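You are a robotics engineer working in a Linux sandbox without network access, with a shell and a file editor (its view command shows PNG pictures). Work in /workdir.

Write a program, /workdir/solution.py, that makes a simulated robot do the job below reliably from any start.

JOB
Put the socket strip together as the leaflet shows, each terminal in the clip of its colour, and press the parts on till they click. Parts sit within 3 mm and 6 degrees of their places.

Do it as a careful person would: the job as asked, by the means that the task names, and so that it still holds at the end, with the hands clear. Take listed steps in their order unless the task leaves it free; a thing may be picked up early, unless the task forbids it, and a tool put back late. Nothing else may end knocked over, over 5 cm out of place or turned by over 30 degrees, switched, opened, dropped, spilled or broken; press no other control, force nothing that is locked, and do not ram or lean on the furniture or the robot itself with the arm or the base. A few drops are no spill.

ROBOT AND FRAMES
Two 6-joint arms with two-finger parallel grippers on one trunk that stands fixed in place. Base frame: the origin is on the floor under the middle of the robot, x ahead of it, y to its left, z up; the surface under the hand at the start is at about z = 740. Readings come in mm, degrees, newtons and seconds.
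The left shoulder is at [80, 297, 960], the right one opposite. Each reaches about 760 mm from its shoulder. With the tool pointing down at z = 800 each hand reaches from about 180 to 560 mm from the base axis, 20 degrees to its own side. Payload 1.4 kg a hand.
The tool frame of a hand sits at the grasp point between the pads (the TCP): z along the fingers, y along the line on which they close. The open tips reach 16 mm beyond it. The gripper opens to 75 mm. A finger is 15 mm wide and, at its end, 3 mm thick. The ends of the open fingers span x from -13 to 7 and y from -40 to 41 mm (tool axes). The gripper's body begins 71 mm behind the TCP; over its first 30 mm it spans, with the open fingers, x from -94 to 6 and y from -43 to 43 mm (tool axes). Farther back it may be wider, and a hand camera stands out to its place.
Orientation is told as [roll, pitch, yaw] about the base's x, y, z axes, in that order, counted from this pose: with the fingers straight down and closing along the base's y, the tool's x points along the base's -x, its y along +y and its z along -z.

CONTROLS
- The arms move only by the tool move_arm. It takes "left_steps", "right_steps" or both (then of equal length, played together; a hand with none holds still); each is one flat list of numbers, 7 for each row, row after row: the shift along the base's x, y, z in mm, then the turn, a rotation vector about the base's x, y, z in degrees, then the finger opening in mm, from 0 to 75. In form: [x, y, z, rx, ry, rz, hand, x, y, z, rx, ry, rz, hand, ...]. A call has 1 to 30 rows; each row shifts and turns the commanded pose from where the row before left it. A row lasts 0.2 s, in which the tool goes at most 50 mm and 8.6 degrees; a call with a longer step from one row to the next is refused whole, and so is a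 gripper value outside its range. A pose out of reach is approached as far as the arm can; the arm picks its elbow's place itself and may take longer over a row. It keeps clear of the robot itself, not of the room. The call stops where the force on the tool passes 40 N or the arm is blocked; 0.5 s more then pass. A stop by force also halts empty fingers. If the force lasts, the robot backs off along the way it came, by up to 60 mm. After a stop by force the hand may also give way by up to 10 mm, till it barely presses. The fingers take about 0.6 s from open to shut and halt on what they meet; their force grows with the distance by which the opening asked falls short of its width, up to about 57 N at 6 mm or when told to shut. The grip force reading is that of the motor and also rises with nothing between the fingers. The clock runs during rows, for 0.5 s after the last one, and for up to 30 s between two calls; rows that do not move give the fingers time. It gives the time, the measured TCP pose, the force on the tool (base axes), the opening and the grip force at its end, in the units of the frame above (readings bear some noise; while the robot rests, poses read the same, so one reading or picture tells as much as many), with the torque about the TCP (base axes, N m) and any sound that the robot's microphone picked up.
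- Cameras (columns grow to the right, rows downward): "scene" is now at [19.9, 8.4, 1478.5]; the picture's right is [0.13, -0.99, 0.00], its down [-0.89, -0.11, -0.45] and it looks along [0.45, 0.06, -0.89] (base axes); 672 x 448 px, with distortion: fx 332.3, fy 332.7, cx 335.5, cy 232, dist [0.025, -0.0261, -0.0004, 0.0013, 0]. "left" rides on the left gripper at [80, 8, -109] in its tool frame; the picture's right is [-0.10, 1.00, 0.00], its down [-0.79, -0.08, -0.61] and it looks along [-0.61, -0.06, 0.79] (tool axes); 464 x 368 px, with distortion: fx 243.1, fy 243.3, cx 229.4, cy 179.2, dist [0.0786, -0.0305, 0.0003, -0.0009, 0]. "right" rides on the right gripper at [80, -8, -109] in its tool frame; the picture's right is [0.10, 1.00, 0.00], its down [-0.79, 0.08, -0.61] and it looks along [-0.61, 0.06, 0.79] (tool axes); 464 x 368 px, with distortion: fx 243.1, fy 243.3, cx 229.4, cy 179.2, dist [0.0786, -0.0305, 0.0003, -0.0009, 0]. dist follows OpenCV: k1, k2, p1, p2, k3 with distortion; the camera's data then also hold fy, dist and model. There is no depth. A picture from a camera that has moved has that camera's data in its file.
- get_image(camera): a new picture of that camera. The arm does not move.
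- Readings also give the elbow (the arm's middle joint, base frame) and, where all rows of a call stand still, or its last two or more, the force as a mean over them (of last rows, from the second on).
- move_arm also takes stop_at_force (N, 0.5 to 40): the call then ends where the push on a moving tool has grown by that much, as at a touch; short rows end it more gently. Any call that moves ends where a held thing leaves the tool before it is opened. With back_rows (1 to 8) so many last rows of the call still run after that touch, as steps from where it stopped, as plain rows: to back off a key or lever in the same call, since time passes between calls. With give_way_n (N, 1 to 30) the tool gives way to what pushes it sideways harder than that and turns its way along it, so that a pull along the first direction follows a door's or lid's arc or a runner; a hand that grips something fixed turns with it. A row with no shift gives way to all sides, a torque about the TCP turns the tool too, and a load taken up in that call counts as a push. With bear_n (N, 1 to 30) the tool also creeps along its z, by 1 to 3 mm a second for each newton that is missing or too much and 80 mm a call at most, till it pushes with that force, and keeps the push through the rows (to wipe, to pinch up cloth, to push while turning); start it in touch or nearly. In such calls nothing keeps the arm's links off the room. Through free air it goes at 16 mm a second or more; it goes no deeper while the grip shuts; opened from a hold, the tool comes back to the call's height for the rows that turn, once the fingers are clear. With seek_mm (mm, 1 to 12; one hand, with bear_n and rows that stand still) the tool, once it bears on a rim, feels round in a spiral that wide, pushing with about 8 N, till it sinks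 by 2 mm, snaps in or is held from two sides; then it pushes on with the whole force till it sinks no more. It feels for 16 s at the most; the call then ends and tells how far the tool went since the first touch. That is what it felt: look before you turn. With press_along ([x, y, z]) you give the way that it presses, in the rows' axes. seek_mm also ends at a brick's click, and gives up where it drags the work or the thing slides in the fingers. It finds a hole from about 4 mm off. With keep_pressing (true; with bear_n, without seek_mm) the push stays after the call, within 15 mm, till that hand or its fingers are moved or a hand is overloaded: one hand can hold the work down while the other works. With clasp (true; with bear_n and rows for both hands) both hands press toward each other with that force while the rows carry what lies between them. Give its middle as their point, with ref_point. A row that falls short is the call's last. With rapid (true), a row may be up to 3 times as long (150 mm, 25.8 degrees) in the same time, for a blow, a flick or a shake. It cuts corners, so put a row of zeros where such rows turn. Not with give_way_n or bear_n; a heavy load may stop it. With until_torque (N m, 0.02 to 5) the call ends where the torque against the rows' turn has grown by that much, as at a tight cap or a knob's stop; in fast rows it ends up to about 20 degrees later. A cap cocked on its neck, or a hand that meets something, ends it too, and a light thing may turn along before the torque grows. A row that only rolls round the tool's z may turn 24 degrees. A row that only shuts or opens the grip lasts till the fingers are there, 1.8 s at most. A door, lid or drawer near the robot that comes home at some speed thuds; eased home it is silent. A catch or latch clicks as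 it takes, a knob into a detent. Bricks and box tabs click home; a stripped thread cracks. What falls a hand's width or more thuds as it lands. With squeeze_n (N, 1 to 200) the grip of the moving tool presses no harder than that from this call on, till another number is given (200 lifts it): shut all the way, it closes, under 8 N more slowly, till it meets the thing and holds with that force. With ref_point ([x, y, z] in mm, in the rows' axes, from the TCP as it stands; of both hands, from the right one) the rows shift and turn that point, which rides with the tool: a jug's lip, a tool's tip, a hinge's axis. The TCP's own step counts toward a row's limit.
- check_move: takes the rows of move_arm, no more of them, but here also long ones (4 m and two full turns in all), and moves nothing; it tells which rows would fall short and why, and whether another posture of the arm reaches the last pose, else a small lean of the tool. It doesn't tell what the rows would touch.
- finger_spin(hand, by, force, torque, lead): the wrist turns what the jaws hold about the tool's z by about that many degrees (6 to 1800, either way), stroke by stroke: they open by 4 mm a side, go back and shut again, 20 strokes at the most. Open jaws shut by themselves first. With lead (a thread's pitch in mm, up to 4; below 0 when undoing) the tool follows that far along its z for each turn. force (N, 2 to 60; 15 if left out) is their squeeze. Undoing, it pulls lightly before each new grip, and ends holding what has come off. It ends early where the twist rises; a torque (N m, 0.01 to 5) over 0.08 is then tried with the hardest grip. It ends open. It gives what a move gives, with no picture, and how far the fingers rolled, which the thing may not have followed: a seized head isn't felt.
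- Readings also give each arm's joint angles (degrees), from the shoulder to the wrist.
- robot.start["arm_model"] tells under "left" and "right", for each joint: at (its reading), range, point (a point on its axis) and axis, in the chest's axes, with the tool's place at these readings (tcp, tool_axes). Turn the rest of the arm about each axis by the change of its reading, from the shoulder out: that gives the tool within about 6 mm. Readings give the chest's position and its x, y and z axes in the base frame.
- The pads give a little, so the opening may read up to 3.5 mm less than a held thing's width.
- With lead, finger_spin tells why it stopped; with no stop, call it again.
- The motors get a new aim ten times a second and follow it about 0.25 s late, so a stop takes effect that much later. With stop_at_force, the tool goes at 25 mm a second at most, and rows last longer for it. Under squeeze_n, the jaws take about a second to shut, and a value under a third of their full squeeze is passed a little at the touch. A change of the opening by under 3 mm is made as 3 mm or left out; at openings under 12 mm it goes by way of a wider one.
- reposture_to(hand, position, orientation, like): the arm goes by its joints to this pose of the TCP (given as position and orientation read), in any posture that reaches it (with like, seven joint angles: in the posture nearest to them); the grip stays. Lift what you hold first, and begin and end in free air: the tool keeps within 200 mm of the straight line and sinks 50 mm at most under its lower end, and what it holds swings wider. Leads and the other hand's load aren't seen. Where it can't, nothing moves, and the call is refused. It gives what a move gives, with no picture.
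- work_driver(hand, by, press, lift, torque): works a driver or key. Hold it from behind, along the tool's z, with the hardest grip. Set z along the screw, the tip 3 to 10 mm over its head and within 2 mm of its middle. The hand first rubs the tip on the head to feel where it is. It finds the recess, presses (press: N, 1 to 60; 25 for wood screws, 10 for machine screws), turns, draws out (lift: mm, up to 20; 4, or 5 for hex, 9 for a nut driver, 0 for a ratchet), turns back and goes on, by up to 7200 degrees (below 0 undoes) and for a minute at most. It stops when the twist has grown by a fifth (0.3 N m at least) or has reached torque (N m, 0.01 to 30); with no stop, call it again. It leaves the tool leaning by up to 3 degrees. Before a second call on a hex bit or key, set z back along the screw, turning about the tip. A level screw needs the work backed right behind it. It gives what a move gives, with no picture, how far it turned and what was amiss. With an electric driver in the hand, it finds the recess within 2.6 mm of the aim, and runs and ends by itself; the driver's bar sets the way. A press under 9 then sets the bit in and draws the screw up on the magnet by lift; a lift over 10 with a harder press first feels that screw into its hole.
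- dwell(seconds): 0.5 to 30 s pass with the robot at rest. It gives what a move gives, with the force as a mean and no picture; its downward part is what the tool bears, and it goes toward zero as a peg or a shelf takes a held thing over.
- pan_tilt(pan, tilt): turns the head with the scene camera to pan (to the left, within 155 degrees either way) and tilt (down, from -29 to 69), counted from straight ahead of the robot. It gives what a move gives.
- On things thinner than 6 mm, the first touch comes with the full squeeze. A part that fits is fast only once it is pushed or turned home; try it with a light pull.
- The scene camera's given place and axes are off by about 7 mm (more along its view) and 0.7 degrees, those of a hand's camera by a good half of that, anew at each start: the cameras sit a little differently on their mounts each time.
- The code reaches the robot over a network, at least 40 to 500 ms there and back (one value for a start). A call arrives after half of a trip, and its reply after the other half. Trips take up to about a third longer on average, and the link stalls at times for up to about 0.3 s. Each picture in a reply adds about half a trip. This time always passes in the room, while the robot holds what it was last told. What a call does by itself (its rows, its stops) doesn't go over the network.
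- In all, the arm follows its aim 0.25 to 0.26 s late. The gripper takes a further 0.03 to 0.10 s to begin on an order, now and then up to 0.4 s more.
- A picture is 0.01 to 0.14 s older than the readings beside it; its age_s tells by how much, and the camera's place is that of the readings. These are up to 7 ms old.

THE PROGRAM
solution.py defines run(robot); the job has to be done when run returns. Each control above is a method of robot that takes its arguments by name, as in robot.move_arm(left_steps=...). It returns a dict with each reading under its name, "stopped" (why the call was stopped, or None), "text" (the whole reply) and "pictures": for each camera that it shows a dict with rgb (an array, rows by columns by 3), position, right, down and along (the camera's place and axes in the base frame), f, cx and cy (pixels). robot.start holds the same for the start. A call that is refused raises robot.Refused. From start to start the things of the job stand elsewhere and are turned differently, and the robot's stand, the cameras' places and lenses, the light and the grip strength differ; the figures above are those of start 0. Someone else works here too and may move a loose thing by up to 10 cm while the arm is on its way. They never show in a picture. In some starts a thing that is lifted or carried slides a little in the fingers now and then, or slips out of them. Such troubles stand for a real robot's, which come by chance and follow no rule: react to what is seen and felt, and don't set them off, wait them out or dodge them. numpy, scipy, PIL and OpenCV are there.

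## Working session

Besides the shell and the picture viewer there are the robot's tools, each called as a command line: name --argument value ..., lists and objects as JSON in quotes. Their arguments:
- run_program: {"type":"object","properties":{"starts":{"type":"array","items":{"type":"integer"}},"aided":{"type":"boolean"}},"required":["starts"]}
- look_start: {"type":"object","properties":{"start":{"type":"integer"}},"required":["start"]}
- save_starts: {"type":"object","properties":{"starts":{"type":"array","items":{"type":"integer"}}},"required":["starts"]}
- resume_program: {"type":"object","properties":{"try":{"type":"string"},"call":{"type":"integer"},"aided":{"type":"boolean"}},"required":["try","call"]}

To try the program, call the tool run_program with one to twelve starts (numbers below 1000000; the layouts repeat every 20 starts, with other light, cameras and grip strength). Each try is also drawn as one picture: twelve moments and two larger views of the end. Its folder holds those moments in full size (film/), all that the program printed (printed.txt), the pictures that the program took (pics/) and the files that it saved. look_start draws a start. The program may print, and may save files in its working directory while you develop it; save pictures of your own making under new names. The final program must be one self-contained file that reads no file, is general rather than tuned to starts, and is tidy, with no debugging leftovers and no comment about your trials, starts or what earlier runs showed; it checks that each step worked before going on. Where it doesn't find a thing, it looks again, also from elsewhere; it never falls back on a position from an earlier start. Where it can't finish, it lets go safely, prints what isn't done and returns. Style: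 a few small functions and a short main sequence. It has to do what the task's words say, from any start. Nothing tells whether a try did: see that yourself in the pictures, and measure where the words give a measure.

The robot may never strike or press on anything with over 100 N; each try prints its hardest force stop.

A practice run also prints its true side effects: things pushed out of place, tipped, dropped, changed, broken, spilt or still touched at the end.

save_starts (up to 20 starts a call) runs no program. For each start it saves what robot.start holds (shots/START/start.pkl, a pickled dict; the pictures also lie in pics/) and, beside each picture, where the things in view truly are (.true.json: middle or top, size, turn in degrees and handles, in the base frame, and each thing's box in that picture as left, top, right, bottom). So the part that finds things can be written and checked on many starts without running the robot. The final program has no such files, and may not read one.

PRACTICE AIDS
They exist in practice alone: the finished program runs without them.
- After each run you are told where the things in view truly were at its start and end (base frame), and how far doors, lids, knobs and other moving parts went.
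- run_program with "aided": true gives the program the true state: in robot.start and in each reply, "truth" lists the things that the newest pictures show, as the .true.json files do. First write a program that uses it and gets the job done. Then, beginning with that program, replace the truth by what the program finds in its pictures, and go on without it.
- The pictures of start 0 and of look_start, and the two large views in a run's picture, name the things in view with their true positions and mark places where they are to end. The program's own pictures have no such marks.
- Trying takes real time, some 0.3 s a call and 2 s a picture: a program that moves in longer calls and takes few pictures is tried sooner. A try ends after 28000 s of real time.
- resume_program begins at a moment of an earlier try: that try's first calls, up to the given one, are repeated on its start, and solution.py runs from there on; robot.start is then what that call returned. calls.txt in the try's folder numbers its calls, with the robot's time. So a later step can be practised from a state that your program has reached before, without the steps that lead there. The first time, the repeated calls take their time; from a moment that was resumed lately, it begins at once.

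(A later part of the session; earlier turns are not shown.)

```bash
cd /workdir && sed -n 560,1184p solution.py
```

```text
        T, axes, pivots = np.eye(4), [], []
        for axis, pivot, angle in zip(self.axes, self.pivots, joints - self.zero):
            axes.append(T[:3, :3] @ axis)
            pivots.append(apply(T, pivot))
            turn = pose([0, 0, 0, *(axis * angle)])
            turn[:3, 3] = pivot - apply(turn, pivot)
            T = T @ turn
        T = T @ self.tool
        return T, np.hstack([np.radians(np.cross(axes, T[:3, 3] - pivots)), axes]).T

    def pose(self, correction=0):
        return self.origin @ self.forward(self.links + self.bias + correction)[0]

    def heading(self, place):
        return np.degrees(np.arctan2(*(place[:2] - self.pivots[0, :2])[::-1]))

    def solve(self, goal, margin=2):
        """The joint angles that come nearest to a true pose, and whether they reach it."""
        goal = inv(self.origin) @ goal
        outward = self.heading(goal[:3, 3])
        joints = np.array([outward, 30, 70, 75, 90, wrap(angles_of(goal)[2] - outward)])
        joints[[0, 5]] *= np.sign(self.axes[[0, 5], 2])
        low, high = self.limits.T + [[margin], [-margin]]
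        for _ in range(14):
            T, slopes = self.forward(joints + self.bias)
            error = step(T, goal)
            move = np.linalg.solve(slopes, error)
            move = np.linalg.lstsq(slopes * np.where(move > 0, joints < high, joints > low), error, rcond=None)[0]
            if norm(move) < 0.002:
                break
            joints = np.clip(joints + move / max(1, abs(move).max() / 25), low, high)
        return joints, norm(error) < 0.1

    def trail(self, joints):
        """How far each joint trails its aim; the shoulder's friction grows with the reach."""
        reach = np.degrees(abs(self.forward(joints)[1][2, 1]))
        return self.friction * [1, 0.25 + reach / 580, 1, 1, 1, 1]

    def send(self, aims, rest=2):
        """Leads the commanded joint angles through the aims and takes the new readings."""
        rows, poses = [], [self.forward(aim)[0] for aim in [self.aim] + aims]
        for row in map(step, poses, poses[1:]):
            count = int(max(norm(row[:3]) / 49, norm(row[3:]) / 8.5)) + 1
            rows += [row / count] * count
        rows += [np.zeros(6)] * rest
        self.aim, self.parked, width = aims[-1] if aims else self.aim, False, self.width()
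        for first in range(0, len(rows), 30):
            numbers = [float(number) for row in rows[first:first + 30] for number in (*row, self.opening)]
            self.reply = self.robot.move_arm(**{self.side + '_steps': numbers})
            sound = str(self.reply.get('heard'))
            self.clicked = sound.rfind('snap') > sound.rfind('pop') or self.clicked and 'pop' not in sound
            if self.reply['stopped']:
                break
        coarse = np.array(self.reply[self.side + '_joint angles'])[JOINTS]
        T, slopes = self.forward(coarse)
        self.motors = coarse + np.clip(np.linalg.solve(slopes, step(T, self.pose_read())), -0.3, 0.3)
        self.links = np.clip(self.links, self.motors - BACKLASH, self.motors + BACKLASH)
        adrift = abs(self.aim - self.motors)[1:3].max() > 4 and self.force() < 8
        if adrift or self.reply['stopped'] or 'out of reach' in self.reply['text']:
            self.aim = self.motors    # the robot has given up its aim
        if self.held and self.width() < width - 3:
            thing, self.held = self.held, None
            thing.pose, thing.askew = at_height(self.pose() @ self.in_hand, thing.pose[2, 3]), thing.kind.bar > 0
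            raise Mishap('it slipped out of the fingers')

    def follow(self, poses, touch=False):
        """Moves the tool through true poses, first taking up each joint's friction where it turns round."""
        links, way, aims = self.links, self.way, [self.aim]
        for target, _ in map(self.solve, poses):
            moves = abs(target - links) > STILL
            way = np.where(moves, np.sign(target - links), way)
            lead = way * (self.trail(target) + BACKLASH)
            if len(aims) == 1 and (way != self.way).any():
                aims.append(np.where(moves, links + lead, aims[-1]))
            aims.append(np.where(moves, target + lead, aims[-1]))
            links = np.where(moves, target, links)
        self.way = way
        self.send(aims[1:])
        if not touch:
            if self.reply['stopped']:
                raise Mishap('the arm was stopped on its way')
            error = (self.aim - self.motors - way * self.trail(links)) * (aims[-1] != aims[0])
            self.aim = self.aim - error + 0.7 * np.clip(error, -1, 1)
            self.friction = np.clip(self.friction + 0.06 * error * way, 0.6 * FRICTION, 1.4 * FRICTION)

    def go(self, goal, pace=35, touch=False):
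        """Moves straight to the goal, at so many mm a row; the wrist turns the way that its range allows."""
        ends = np.array([np.r_[T[:3, 3], angles_of(T)] for T in (self.pose(), goal)])
        for end in ends:
            end[5] = self.heading(end) + wrap(end[5] - self.heading(end))
        way = ends[1] - ends[0]
        count = int(max(norm(way[:3]) / pace, norm(way[3:]) / 7.5)) + 1
        self.follow([pose_from_angles(at[:3], at[3:]) for at in np.linspace(*ends, count + 1)[1:]], touch)

    def travel(self, goal):
        """Rises, crosses over at the goal's height and arrives there."""
        if goal[2, 3] > self.pose()[2, 3] + 5:
            self.go(at_height(self.pose(), min(goal[2, 3], TRAVEL)), 15)
        self.go(goal)

    def park(self):
        """Leaves the bench to the other arm and to the scene camera."""
        if not self.parked:
            self.travel(hand_pose(flat(240, 470 * np.sign(self.pivots[0, 1]), 950), 0))
            self.parked = True

    def bear(self, force):
        """Bears straight down on what the tool touches, with about so many newtons."""
        lead = -force * np.degrees(self.forward(self.links + self.bias)[1][2]) / 1000 / STIFFNESS
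        self.way = np.sign(lead) * (abs(lead) > 1)
        self.send(list(np.linspace(self.aim, self.motors + lead + self.way * self.trail(self.links), 4)[1:]))

    def press(self, limit):
        """Bears down harder and harder till something clicks or the limit is reached, and then lets up."""
        for force in range(10, limit + 1, 5):
            if not self.clicked:
                self.bear(force)
        self.send([])
        self.bear(0)

    def grip(self, opening):
        self.opening = min(opening, WIDE)
        self.send([], rest=5)

    def picture(self):
        return Picture(self.robot.get_image(camera=self.side)['pictures'][self.side])


# ---------------------------------------------------------------- looking with a hand's camera

def hand_picture(arm):
    picture = arm.picture()
    mask_gripper(picture, arm.mount, arm.width())
    return picture


def compare(arm, picture, thing, place, shift, turn, slide=0.2, seated=None):
    """Fits the arm's errors, a thing near a place and the held part to a picture.

    Shift, turn and slide say how unsure the last two are. The scores tell how well the thing fits,
    and how well the held part does, or else a part that is seated on the thing.
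    """
    lift = shift if thing.askew else 0.001
    shapes, spread = [thing.shape], [shift, shift, lift, lift / 2, lift / 2, turn]
    if arm.held or seated:
        shapes.append((arm.held or seated).shape)
        spread += [slide, 0.3, slide, 0.3, slide, 0.3]

    def poses_at(x):
        seen = inv(arm.pose(x[:6]) @ arm.mount) @ place @ pose(x[6:12])
        if arm.held:
            return [seen, inv(arm.mount) @ pose(x[12:]) @ arm.in_hand]
        return [seen, seen @ seated.pose @ pose(x[12:])] if seated else [seen]

    cov = np.diag([0] * 6 + spread) ** 2.0
    cov[:6, :6] = arm.bias_cov + np.diag(0.08 + 0.01 * abs(arm.links - arm.seen_at)) ** 2
    x, cov, found, expected = fit_shapes(picture, shapes, poses_at, cov, thing.ground())
    expected *= 0.75 if thing.askew else 1    # some of it may be hidden
    return x, cov, found / (expected + 3)


def look(arm, thing, shift, turn, slide=0.2, picture=None, seated=None):
    """Corrects the poses of the arm, of a thing and of the held part from a picture, and gives the scores."""
    picture = picture or hand_picture(arm)
    x, cov, scores = compare(arm, picture, thing, thing.pose, shift, turn, slide, seated)
    moved = [((1, 0.5, slide), 0.1), ((10, 4, slide), 0.1)] * int(scores[0] < 0.7)
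    slid = [((shift, turn, 4), 0.25)] * int(bool(arm.held) and slide > 0.3 and scores[1] < 0.45)
    for doubts, margin in moved + slid:
        wider = compare(arm, picture, thing, thing.pose, *doubts, seated)
        if wider[2].sum() > scores.sum() + margin:
            x, cov, scores = wider
    if scores[0] > FITS:
        arm.bias, arm.bias_cov, arm.seen_at = arm.bias + x[:6], cov[:6, :6], arm.links
        thing.pose = thing.pose @ pose(x[6:12])
    if arm.held and scores[1] > FITS:
        arm.in_hand = pose(x[12:]) @ arm.in_hand
    return scores


def watch(arm, thing, *doubts, picture=None, hidden=0):
    """Looks at a thing, of which some share may be hidden, and makes sure that it is still there."""
    if look(arm, thing, *doubts, picture=picture)[0] <= FITS * (1 - hidden):
        raise Mishap(f'the {thing.kind.name} is not where it was')


def locate(arm, picture, thing):
    """Searches round a thing's supposed place, takes the pose that fits best, and gives its score."""
    guesses = thing.guesses(8, 8, 12, 3, 4, 2) if thing.askew else []
    if thing.shape.size[0] < 100:
        view = TopView(picture, arm.pose() @ arm.mount, thing.pose[:2, 3], np.full(2, thing.shape.size.max() / 2 + 70))
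        turns = np.arange(-40, 50, 10) if thing.kind is SOCKET else np.arange(-90, 90, 10)
        guesses = [view.search(thing.shape, thing.ground(), yaw_of(thing.pose) + some, view.under(thing, 25))[1]
                   for some in turns.reshape(-1, 3)]
    fits = [(compare(arm, picture, thing, at, 5, 5), at) for at in [thing.pose] + guesses if at is not None]
    (x, _, scores), at = max(fits, key=lambda fit: fit[0][2][0])
    thing.pose = at @ pose(x[6:12])
    return scores[0]


def sight(arm, thing):
    """Finds a part below the hand, where its place is known only roughly."""
    def brightness(marks, place):
        return sample(picture.rgb, picture.project(apply(inv(arm.pose() @ arm.mount) @ place, marks))).mean((1, 2))

    picture, kind, yaw = hand_picture(arm), thing.kind, yaw_of(thing.pose)
    score = locate(arm, picture, thing)
    if kind in (GROMMET, TOPPLED) and score < 0.75:
        other = Thing(GROMMET if kind is TOPPLED else TOPPLED, thing.pose)
        if locate(arm, picture, other) > max(score + 0.1, 0.6):
            thing.become(other.kind, other.pose)
    watch(arm, thing, 5, 5, picture=picture)
    if thing.kind is SOCKET:
        thing.pose = min((thing.pose, thing.pose @ flat(yaw=90)), key=lambda place: brightness(PIN_HOLES, place).sum())
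    if thing.kind is TOPPLED and (inv(thing.pose) @ arm.pose() @ arm.mount)[0, 3] < -100:
        lower, upper, *middle = brightness(GROOVE, thing.pose)
        thing.pose = thing.pose @ flat(yaw=180 * (min(middle) < 0.75 * np.sqrt(lower * upper)))
    if thing.kind is not kind or abs(wrap(yaw_of(thing.pose) - yaw)) > 45:
        raise Turned(f'the {thing.kind.name} lies at another angle')


def calibrate(arm, things):
    """Learns the errors of the arm's readings and of its camera's place from views of the long things."""
    offsets, best, arm.origin, arm.opening = [], FITS, np.eye(4), WIDE
    for thing in things:
        copy, seen = Thing(thing.kind, thing.pose), False
        copy.shape = thing.shape
        for crosswise in (True, False):
            views = [at_height(copy.pose @ grasp, TRAVEL + 20) for grasp, _ in grasps(thing.kind, crosswise)]
            view = next((view for view in views if stretch(arm, view) < np.inf), None)
            if view is None:
                continue
            arm.travel(view)
            picture = arm.picture()
            mount, score = fit_mount(picture, arm.mount, arm.width())
            if score > best:
                arm.mount, best = mount, score
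            mask_gripper(picture, arm.mount, arm.width())
            seen |= look(arm, copy, *((3, 1) if seen else (12, 4)), picture=picture)[0] > FITS
        offsets += [thing.pose[:2, 3] - copy.pose[:2, 3]] * int(seen)
    if not offsets:
        raise Mishap(f'the {arm.side} hand sees nothing that it knows')
    arm.origin, arm.calibrated = flat(*np.mean(offsets, 0)), True


# ---------------------------------------------------------------- taking, putting and inserting

# How a part is landed in one try after another: the ways that it slides, and how far it is pressed.
LANDINGS = list(zip([(1, 1), (1, 1), (1, -1), (1, 1), (-1, 1)] * 3, [1.5, 0.5, 1, 2] * 4))

# The stages of a landing: shift along and across the strip, height, slant along and across, and rows to get there.
SCOOP = np.array([(-4, -4, 17, 1, 1, 0), (-4, -4, 8, 1, 1, 0), (-4, -4, 0, 1, 1, 3), (5, -4, 0, 1, 1, 5),
                  (2, 5, 0, 1, 1, 5), (3, 5, -2, 0, 0, 11), (0.5, 0.5, -5.5, 0, 0, 3)])
STRADDLE = np.array([(-3, -3, 17, 1, 0, 0), (-3, -3, 9, 1, 0, 0), (-3, -3, 3, 1, 0, 3), (5, -3, 3, 1, 0, 5),
                     (0, -3, 0.5, 0, 1, 10), (0, 6, 0, 0, 1, 5), (0, 5, -3, 0, 0, 8), (0, 0.5, -5.5, 0, 0, 3)])


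def grasps(kind, crosswise=False):
    """The tool's poses in a thing's frame, each with the width between the pads.

    A crosswise grasp serves only to move the thing; it takes a frame by a crossbar.
    The housing can also be taken near an end.
    """
    turn = kind.turn + 90 * crosswise
    places = (-27, 27) if crosswise and kind.bar else (0, -55, 55) if kind is HOUSING else (0,)
    width = kind.bar if crosswise and kind.bar else kind.shape.size[1 - turn // 90 % 2]
    ways = itertools.product((15, 25, 35) if crosswise else (15, 20, 25), places, (0, 180))
    for lean, x, half in [(40, -8, 0)] if kind is TOPPLED and not crosswise else ways:
        yield hand_pose(flat(x, 0, kind.hold, turn + half), lean) @ flat(z=-10), width


def stretch(arm, goal):
    """How awkward it is for the arm to work at a pose; infinite where it is too far."""
    joints, reached = arm.solve(at_height(goal, max(goal[2, 3], TRAVEL)), margin=7)
    if not reached or (goal @ arm.mount)[0, 3] < CHEST:
        return np.inf
    return (max(0, 2 * BENT - joints[2]) + abs(angles_of(goal)[1])) / 10


def reaches(arm, kind, place):
    return any(stretch(arm, place @ grasp) < np.inf for grasp, _ in grasps(kind))


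def carry(arm, place, clearance):
    """Carries the held thing to above a place, its underside so high over the table."""
    arm.travel(at_height(place, TABLE_TOP + clearance) @ inv(arm.in_hand))


def close_on(arm, thing, width):
    arm.grip(0)
    if not width - 4 < arm.width() < width + 2:
        arm.grip(width + 8)
        raise Mishap('the grasp missed')
    arm.held = thing


def pick(arm, thing, grasp, width):
< truncated lines 297-322 >
...nce):
    """Sets the held thing down."""
    carry(arm, place, clearance)
    arm.go(raised(place, 12) @ inv(arm.in_hand), 12)
    arm.go(raised(place, -2) @ inv(arm.in_hand), 3, touch=True)
    arm.held.pose, arm.held.askew = place, False
    release(arm)


def miss(arm, strip, seat):
    """How far the held part is from its seat, in the strip's axes."""
    return step(seat, inv(strip.pose) @ arm.pose() @ arm.in_hand)


def within(arm, strip, seat, height):
    """Whether the held part is in line with its seat, past the rim and less than so far above it."""
    off = miss(arm, strip, seat)
    return norm(off[:2]) < 8 and -6 < off[2] < min(height, arm.held.kind.lead_in - 1.8)


def land(arm, strip, seat, flips, depth):
    """Brings the held part down aslant, so that one corner dips in, slides it to the walls and rights it."""
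    kind = arm.held.kind
    way = np.sign(seat[:2, 3] - apply(inv(strip.pose), arm.pivots[0])[:2]) * flips
    if kind is ROCKER:
        way[0] = -np.sign(seat[0, 3])

    def tool_at(stage):
        tilt = (stage[3:5] * way * kind.tilt)[::-1] * [-1, 1]
        shift = pose([*(stage[:2] * way), kind.lead_in + stage[2] - depth, *tilt, 0])
        return strip.pose @ flat(*seat[:3, 3]) @ shift @ flat(yaw=yaw_of(seat)) @ inv(arm.in_hand)

    stages = STRADDLE if kind is GROMMET else SCOOP
    arm.go(tool_at(stages[0]), 8)
    watch(arm, strip, 4, 1.5, 0.4)
    arm.go(tool_at(stages[1]), 3)
    for start, end in zip(stages[1:], stages[2:]):
        arm.follow([tool_at(stage) for stage in np.linspace(start, end, int(end[5]) + 1)[1:]], touch=True)
    look(arm, strip, 3, 1.5)
    return within(arm, strip, seat, np.inf)


def press_top(arm, strip, seat):
    """Lets go of a part that is all but home and presses on its top; takes it again unless it clicks."""
    part, holding, width = arm.held, seat @ inv(arm.in_hand), arm.width()
    tips = holding @ flat(-6, 0, -15)
    tips[:3, 3] += apply(seat, [0, 0, part.kind.hold]) - holding[:3, 3]
    release(arm)
    arm.opening = part.kind.span
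    for force in (max(part.kind.push, 20), 30):
        arm.go(raised(strip.pose @ tips, 16), 5)
        arm.follow([raised(strip.pose @ tips, height) for height in range(12, -5, -4)], touch=True)
        arm.press(force)
        arm.go(raised(strip.pose @ holding, 25), 8)
        if arm.clicked:
            return
        look(arm, strip, 4, 2, 0.5, seated=Thing(part.kind, flat(*seat[:3, 3])))
    arm.opening = width + 12
    for height in (14, 0, 0, 0):    # friction leaves the hand short of its goal at first
        arm.go(raised(strip.pose @ holding, height), 4)
    close_on(arm, part, width)


def push_home(arm, strip, seat):
    """Pushes the held part down, and tells whether it went home."""
    kind, start = arm.held.kind, arm.pose()
    arm.follow([raised(start, -z) for z in np.arange(3, max(miss(arm, strip, seat)[2], 1) + 3, 3)], touch=True)
    arm.press(kind.push)
    look(arm, strip, 2, 1, 0.5)
    nearly = within(arm, strip, seat, 3.5)
    if nearly and not arm.clicked and kind is not GROMMET:
        press_top(arm, strip, seat)
    return nearly if kind is GROMMET else arm.clicked


def insert(arm, strip, seat, clearance):
    """Puts the held part on its seat; each time it lands on the rim, it is aimed better."""
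    kind, arm.clicked = arm.held.kind, False
    carry(arm, strip.pose @ seat, clearance)
    watch(arm, strip, 8, 4, 0.7)
    for flips, depth in LANDINGS:
        if land(arm, strip, seat, flips, depth) and push_home(arm, strip, seat):
            break
        arm.go(raised(arm.pose(), max(kind.lead_in + 9 - miss(arm, strip, seat)[2], 1)), 6, touch=True)
    else:
        raise Mishap('it does not go in')
    if arm.held:
        release(arm)
    arm.go(at_height(arm.pose(), max(TRAVEL, arm.pose()[2, 3])), 15)
    seated = look(arm, strip, 3, 1.5, 0.5, seated=Thing(kind, flat(*seat[:3, 3])))[1]
    if not arm.clicked and seated < 0.4:
        raise Mishap('it did not stay in its place')


# ---------------------------------------------------------------- the job

class Bench:
    """What the robot knows of the bench, and which arm does what."""

    def __init__(self, robot):
        self.robot, self.arms = robot, [Arm(robot, side) for side in ('left', 'right')]
        self.strip = Thing(HOUSING)
        self.loose = [Thing(kind) for kind in LEAFLET for _ in kind.seats]
        self.view = self.trays = self.gap = None
        self.outdated = True

    def survey(self, pan):
        """Finds the trays, the housing and the loose parts with the scene camera."""
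        self.clear()
        self.robot.pan_tilt(pan=pan, tilt=60)
        picture = Picture(self.robot.get_image(camera='scene')['pictures']['scene'])
        view = self.view = TopView(picture, picture.pose, (450, 60), (300, 700))
        trays = view.trays()
        if len(trays) < 2:
            raise Mishap('the trays are not in sight')
        self.trays = trays[0] | trays[1]
        self.gap = span(self.trays) & ~self.trays
        zones = [(trays[0], TRAY), (trays[1], TRAY), (grown(self.gap | self.trays, 40) & ~self.trays, TABLE)]
        open_cells = view.shown & (view.points[..., 0] < FAR)
        for thing in [self.strip] + self.loose[::-1]:
            first, last = (-180, 180) if thing is self.strip else (-135, -45) if thing.kind is SOCKET else (-180, 0)
            yaws = range(first, last, 6 if thing.shape.size[0] > 100 else 15)
            finds = [view.search(thing.shape, ground, yaws, zone & open_cells)
                     for zone, ground in zones[2 * (thing is self.strip):]]
            likeness, place = max(finds, key=lambda find: find[0])
            if likeness > 0.45:
                thing.pose = place
                thing.askew &= not self.trays[view.under(thing, 8)].all()
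                open_cells &= ~view.under(thing, 12) & ~view.under(thing, 0, thing.shape.size[2])
            if thing.askew:
                thing.pose = fallen(picture, thing)
        if self.strip.pose is None:
            raise Mishap('the housing is not in sight')

    def found(self, kind=None):
        return [part for part in self.loose if part.pose is not None and kind in (None, part.kind)]

    def clearance(self):
        return max(self.strip.shape.size[2], 38) + 22

    def use(self, arm):
        for other in self.arms:
            if other is not arm:
                other.park()
        if not arm.calibrated:
            calibrate(arm, [part for part in self.found() if part.kind.bar] + [self.strip])

    def spots(self, thing, room=22):
        """Flat, free places for a thing whose length lies along the base's y."""
        blocked = ~grown(self.trays | self.gap, 5 if thing is self.strip else 28)
        blocked |= grown(self.trays, 6) & grown(~self.trays, 10)
        for other in self.found() + [self.strip]:
            blocked |= self.view.under(other, 4) & (other is not thing)
        free = ~grown(blocked, thing.shape.size[1] / 2 + room, thing.shape.size[0] / 2 + 12)
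        free &= ~self.trays | (thing is not self.strip)
        points = np.where(self.trays[..., None], self.view.points + [0, 0, TRAY_FLOOR - TABLE_TOP], self.view.points)
        return [flat(*point, -90) for point in points[::3, ::3][free[::3, ::3]]]

    def plan(self, kind, start, ends, crosswise=(False,)):
        """The easiest way for one arm to take a thing from its place to one of the ends, or None."""
        def in_strip(place, margin):
            return (abs((inv(self.strip.pose) @ place)[:3, 3]) < self.strip.shape.size * [0.5, 0.5, 1] + margin).all()

        def cost(arm, tool):
            return np.inf if in_strip(tool @ arm.mount, 20) else stretch(arm, tool)

        plans = []
        for arm, across in itertools.product(self.arms, crosswise):
            for grasp, width in grasps(kind, across):
                taking = cost(arm, start @ grasp) + across + 10 * (abs(grasp[0, 3]) > 45)    # an end is the last resort
                cramped = any(in_strip(start @ grasp @ flat(y=side * (width / 2 + 10)), 6) for side in (-1, 1))
                if taking < np.inf and width < WIDE - 8 and (kind is HOUSING or not cramped):
                    plans += [(taking + cost(arm, end @ grasp) + abs(turn_of(end @ inv(start))[2]) // 120 * 3,
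                               arm, grasp, width, end) for end in ends]
        return min((plan for plan in plans if plan[0] < np.inf), key=lambda plan: plan[0], default=None)

    def insertion(self, kind, start, seat):
        return self.plan(kind, start, [self.strip.pose @ seat @ flat(yaw=half) for half in (0, 180)])

    def move(self, thing, spots, suits=lambda spot: True, crosswise=None):
        """Moves a thing to the first of the spots that suits and is in reach, and tells whether it did."""
        for spot in spots[:300:3] + spots[300::15]:
            ends = [spot] if thing.kind in (HOUSING, TOPPLED) else [spot, spot @ flat(yaw=180)]
            plan = suits(spot) and self.plan(thing.kind, thing.pose, ends, crosswise or {True, thing.askew})
            if plan:
                _, arm, grasp, width, end = plan
                self.use(arm)
                pick(arm, thing, grasp, width)
                put(arm, end, self.clearance())
                return True
        return False

    def farthest(self, place, arms):
        return max(norm(place[:2, 3] - arm.pivots[0, :2]) for arm in arms)

    def handy(self, place):
        """Whether the housing could still be taken if the work pushed it a little away from this place."""
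        return any(reaches(arm, HOUSING, flat(40) @ place) for arm in self.arms)

    def bring_housing(self):
        """Moves the housing nearer where that lets the arms put on the parts of their own trays."""
        def served(place):
            """How good a place is; 40 or more where all seats are in reach and the housing can be taken again."""
            kinds = {part.kind for part in self.loose}
            left, right = ({kind for kind in kinds if all(reaches(arm, kind, place @ seat) for seat in kind.seats)}
                           for arm in self.arms)
            direct = sum(part.kind in (left if part.pose[1, 3] > place[1, 3] else right) for part in self.found())
            return 20 * (left | right == kinds) + 20 * self.handy(place) + self.handy(flat(30) @ place) + direct

        self.use(min(self.arms, key=lambda arm: self.farthest(self.strip.pose, [arm])))
        now = served(self.strip.pose)
        half = flat(yaw=180 * (yaw_of(self.strip.pose) > 0))
        spots = [spot @ half for spot in self.spots(self.strip) if spot[0, 3] > CHEST + 130]
        spots.sort(key=lambda spot: self.farthest(spot, self.arms))
        self.move(self.strip, spots[:4 if now >= 40 else 90], lambda spot: served(spot) > now)

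    def relay(self, part, seat):
        """Moves a part to where the arm that reaches its seat can take it, or else nearer to that arm."""
        giver, other = sorted(self.arms, key=lambda arm: self.farthest(part.pose, [arm]))
        taker = next((arm for arm in (giver, other) if reaches(arm, part.kind, self.strip.pose @ seat)), None)
        if taker is None:
            raise Mishap('no arm reaches its place')
        aims = (lambda spot: self.insertion(part.kind, spot, seat),
                lambda spot: self.farthest(spot, [taker]) < self.farthest(part.pose, [taker]) - 15)
        for room, suits in itertools.product((22, 12), aims):
            spots = sorted(self.spots(part, room), key=lambda spot: max(self.farthest(spot, [giver, taker]), 380)
                           + 0.1 * norm(step(spot, part.pose)[:2]))
            if self.move(part, spots, suits):
                return

    def stand_up(self, part):
        """Sets a toppled grommet on its foot; where no hand can get behind it, it is first turned round."""
        def roomy(spot):
            return all(norm(step(spot @ flat(90), other.pose)[:2]) > 65 + other.shape.size.max() / 2
                       for other in self.found() + [self.strip] if other.shape.size[2] > 20)

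        spots = sorted(self.spots(part), key=lambda spot: norm(step(spot, part.pose)[:2]))
        if not any(reaches(arm, TOPPLED, part.pose) for arm in self.arms):
            self.move(part, [spot @ flat(yaw=120) for spot in spots], crosswise=[True])
        spots = filter(roomy, (spot @ flat(yaw=turn) for spot in spots for turn in (210, 30)))
        if self.move(part, [spot @ STANDING for spot in spots], crosswise=[False]):
            part.become(GROMMET, part.pose @ inv(STANDING))

    def fit(self, kind, seat):
        """Puts a part of a kind on its seat."""
        def plans():
            return [(plan, part) for part in self.found(kind) if (plan := self.insertion(kind, part.pose, seat))]

        def remoteness(part):
            return norm(step(part.pose, self.strip.pose)[:2]) / 100

        for part in self.found(TOPPLED):
            self.stand_up(part)
        if not self.found(kind):
            raise Mishap('it is not in sight')
        if self.found(kind)[0].askew:
            self.relay(self.found(kind)[0], seat)
        if not (plans() and self.handy(self.strip.pose)):
            self.bring_housing()
        for _ in range(3):
            if not plans():
                self.relay(min(self.found(kind), key=remoteness), seat)
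        if not plans():
            raise Mishap('no arm can bring it to its place')
        (_, arm, grasp, width, end), part = min(plans(), key=lambda item: item[0][0] + remoteness(item[1]))
        seat = inv(self.strip.pose) @ end
        self.use(arm)
        pick(arm, part, grasp, width)
        insert(arm, self.strip, seat, self.clearance())
        self.loose.remove(part)
        self.strip.add(kind, seat)

    def clear(self):
        """Puts back what a hand still holds, and takes both hands away."""
        for arm in self.arms:
            if arm.held:
                put(arm, arm.held.pose, self.clearance())
            arm.park()

    def attempt(self, name, action, *arguments):
        """Does a step, and after a mishap looks at the bench anew and does it again."""
        for pan in (5, 5, 5, 20, -10) * 2:
            try:
                if self.outdated:
                    self.survey(pan)
                self.outdated = False
                action(*arguments)
                return True
            except (Mishap, self.robot.Refused) as mishap:
                self.outdated = not isinstance(mishap, Turned)
                print(f'{name}: {mishap}')
        return False


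def run(robot):
    bench = Bench(robot)
    steps = [('housing', bench.bring_housing)]
    steps += [(kind.name, bench.fit, kind, seat) for kind in LEAFLET for seat in kind.seats]
    while steps and bench.attempt(*steps[0]):
        steps.pop(0)
    for _ in range(3):
        with suppress(Mishap, robot.Refused):
            bench.clear()
    print('not done: ' + ', '.join(name for name, *_ in steps) if steps else 'the socket strip is together')
```

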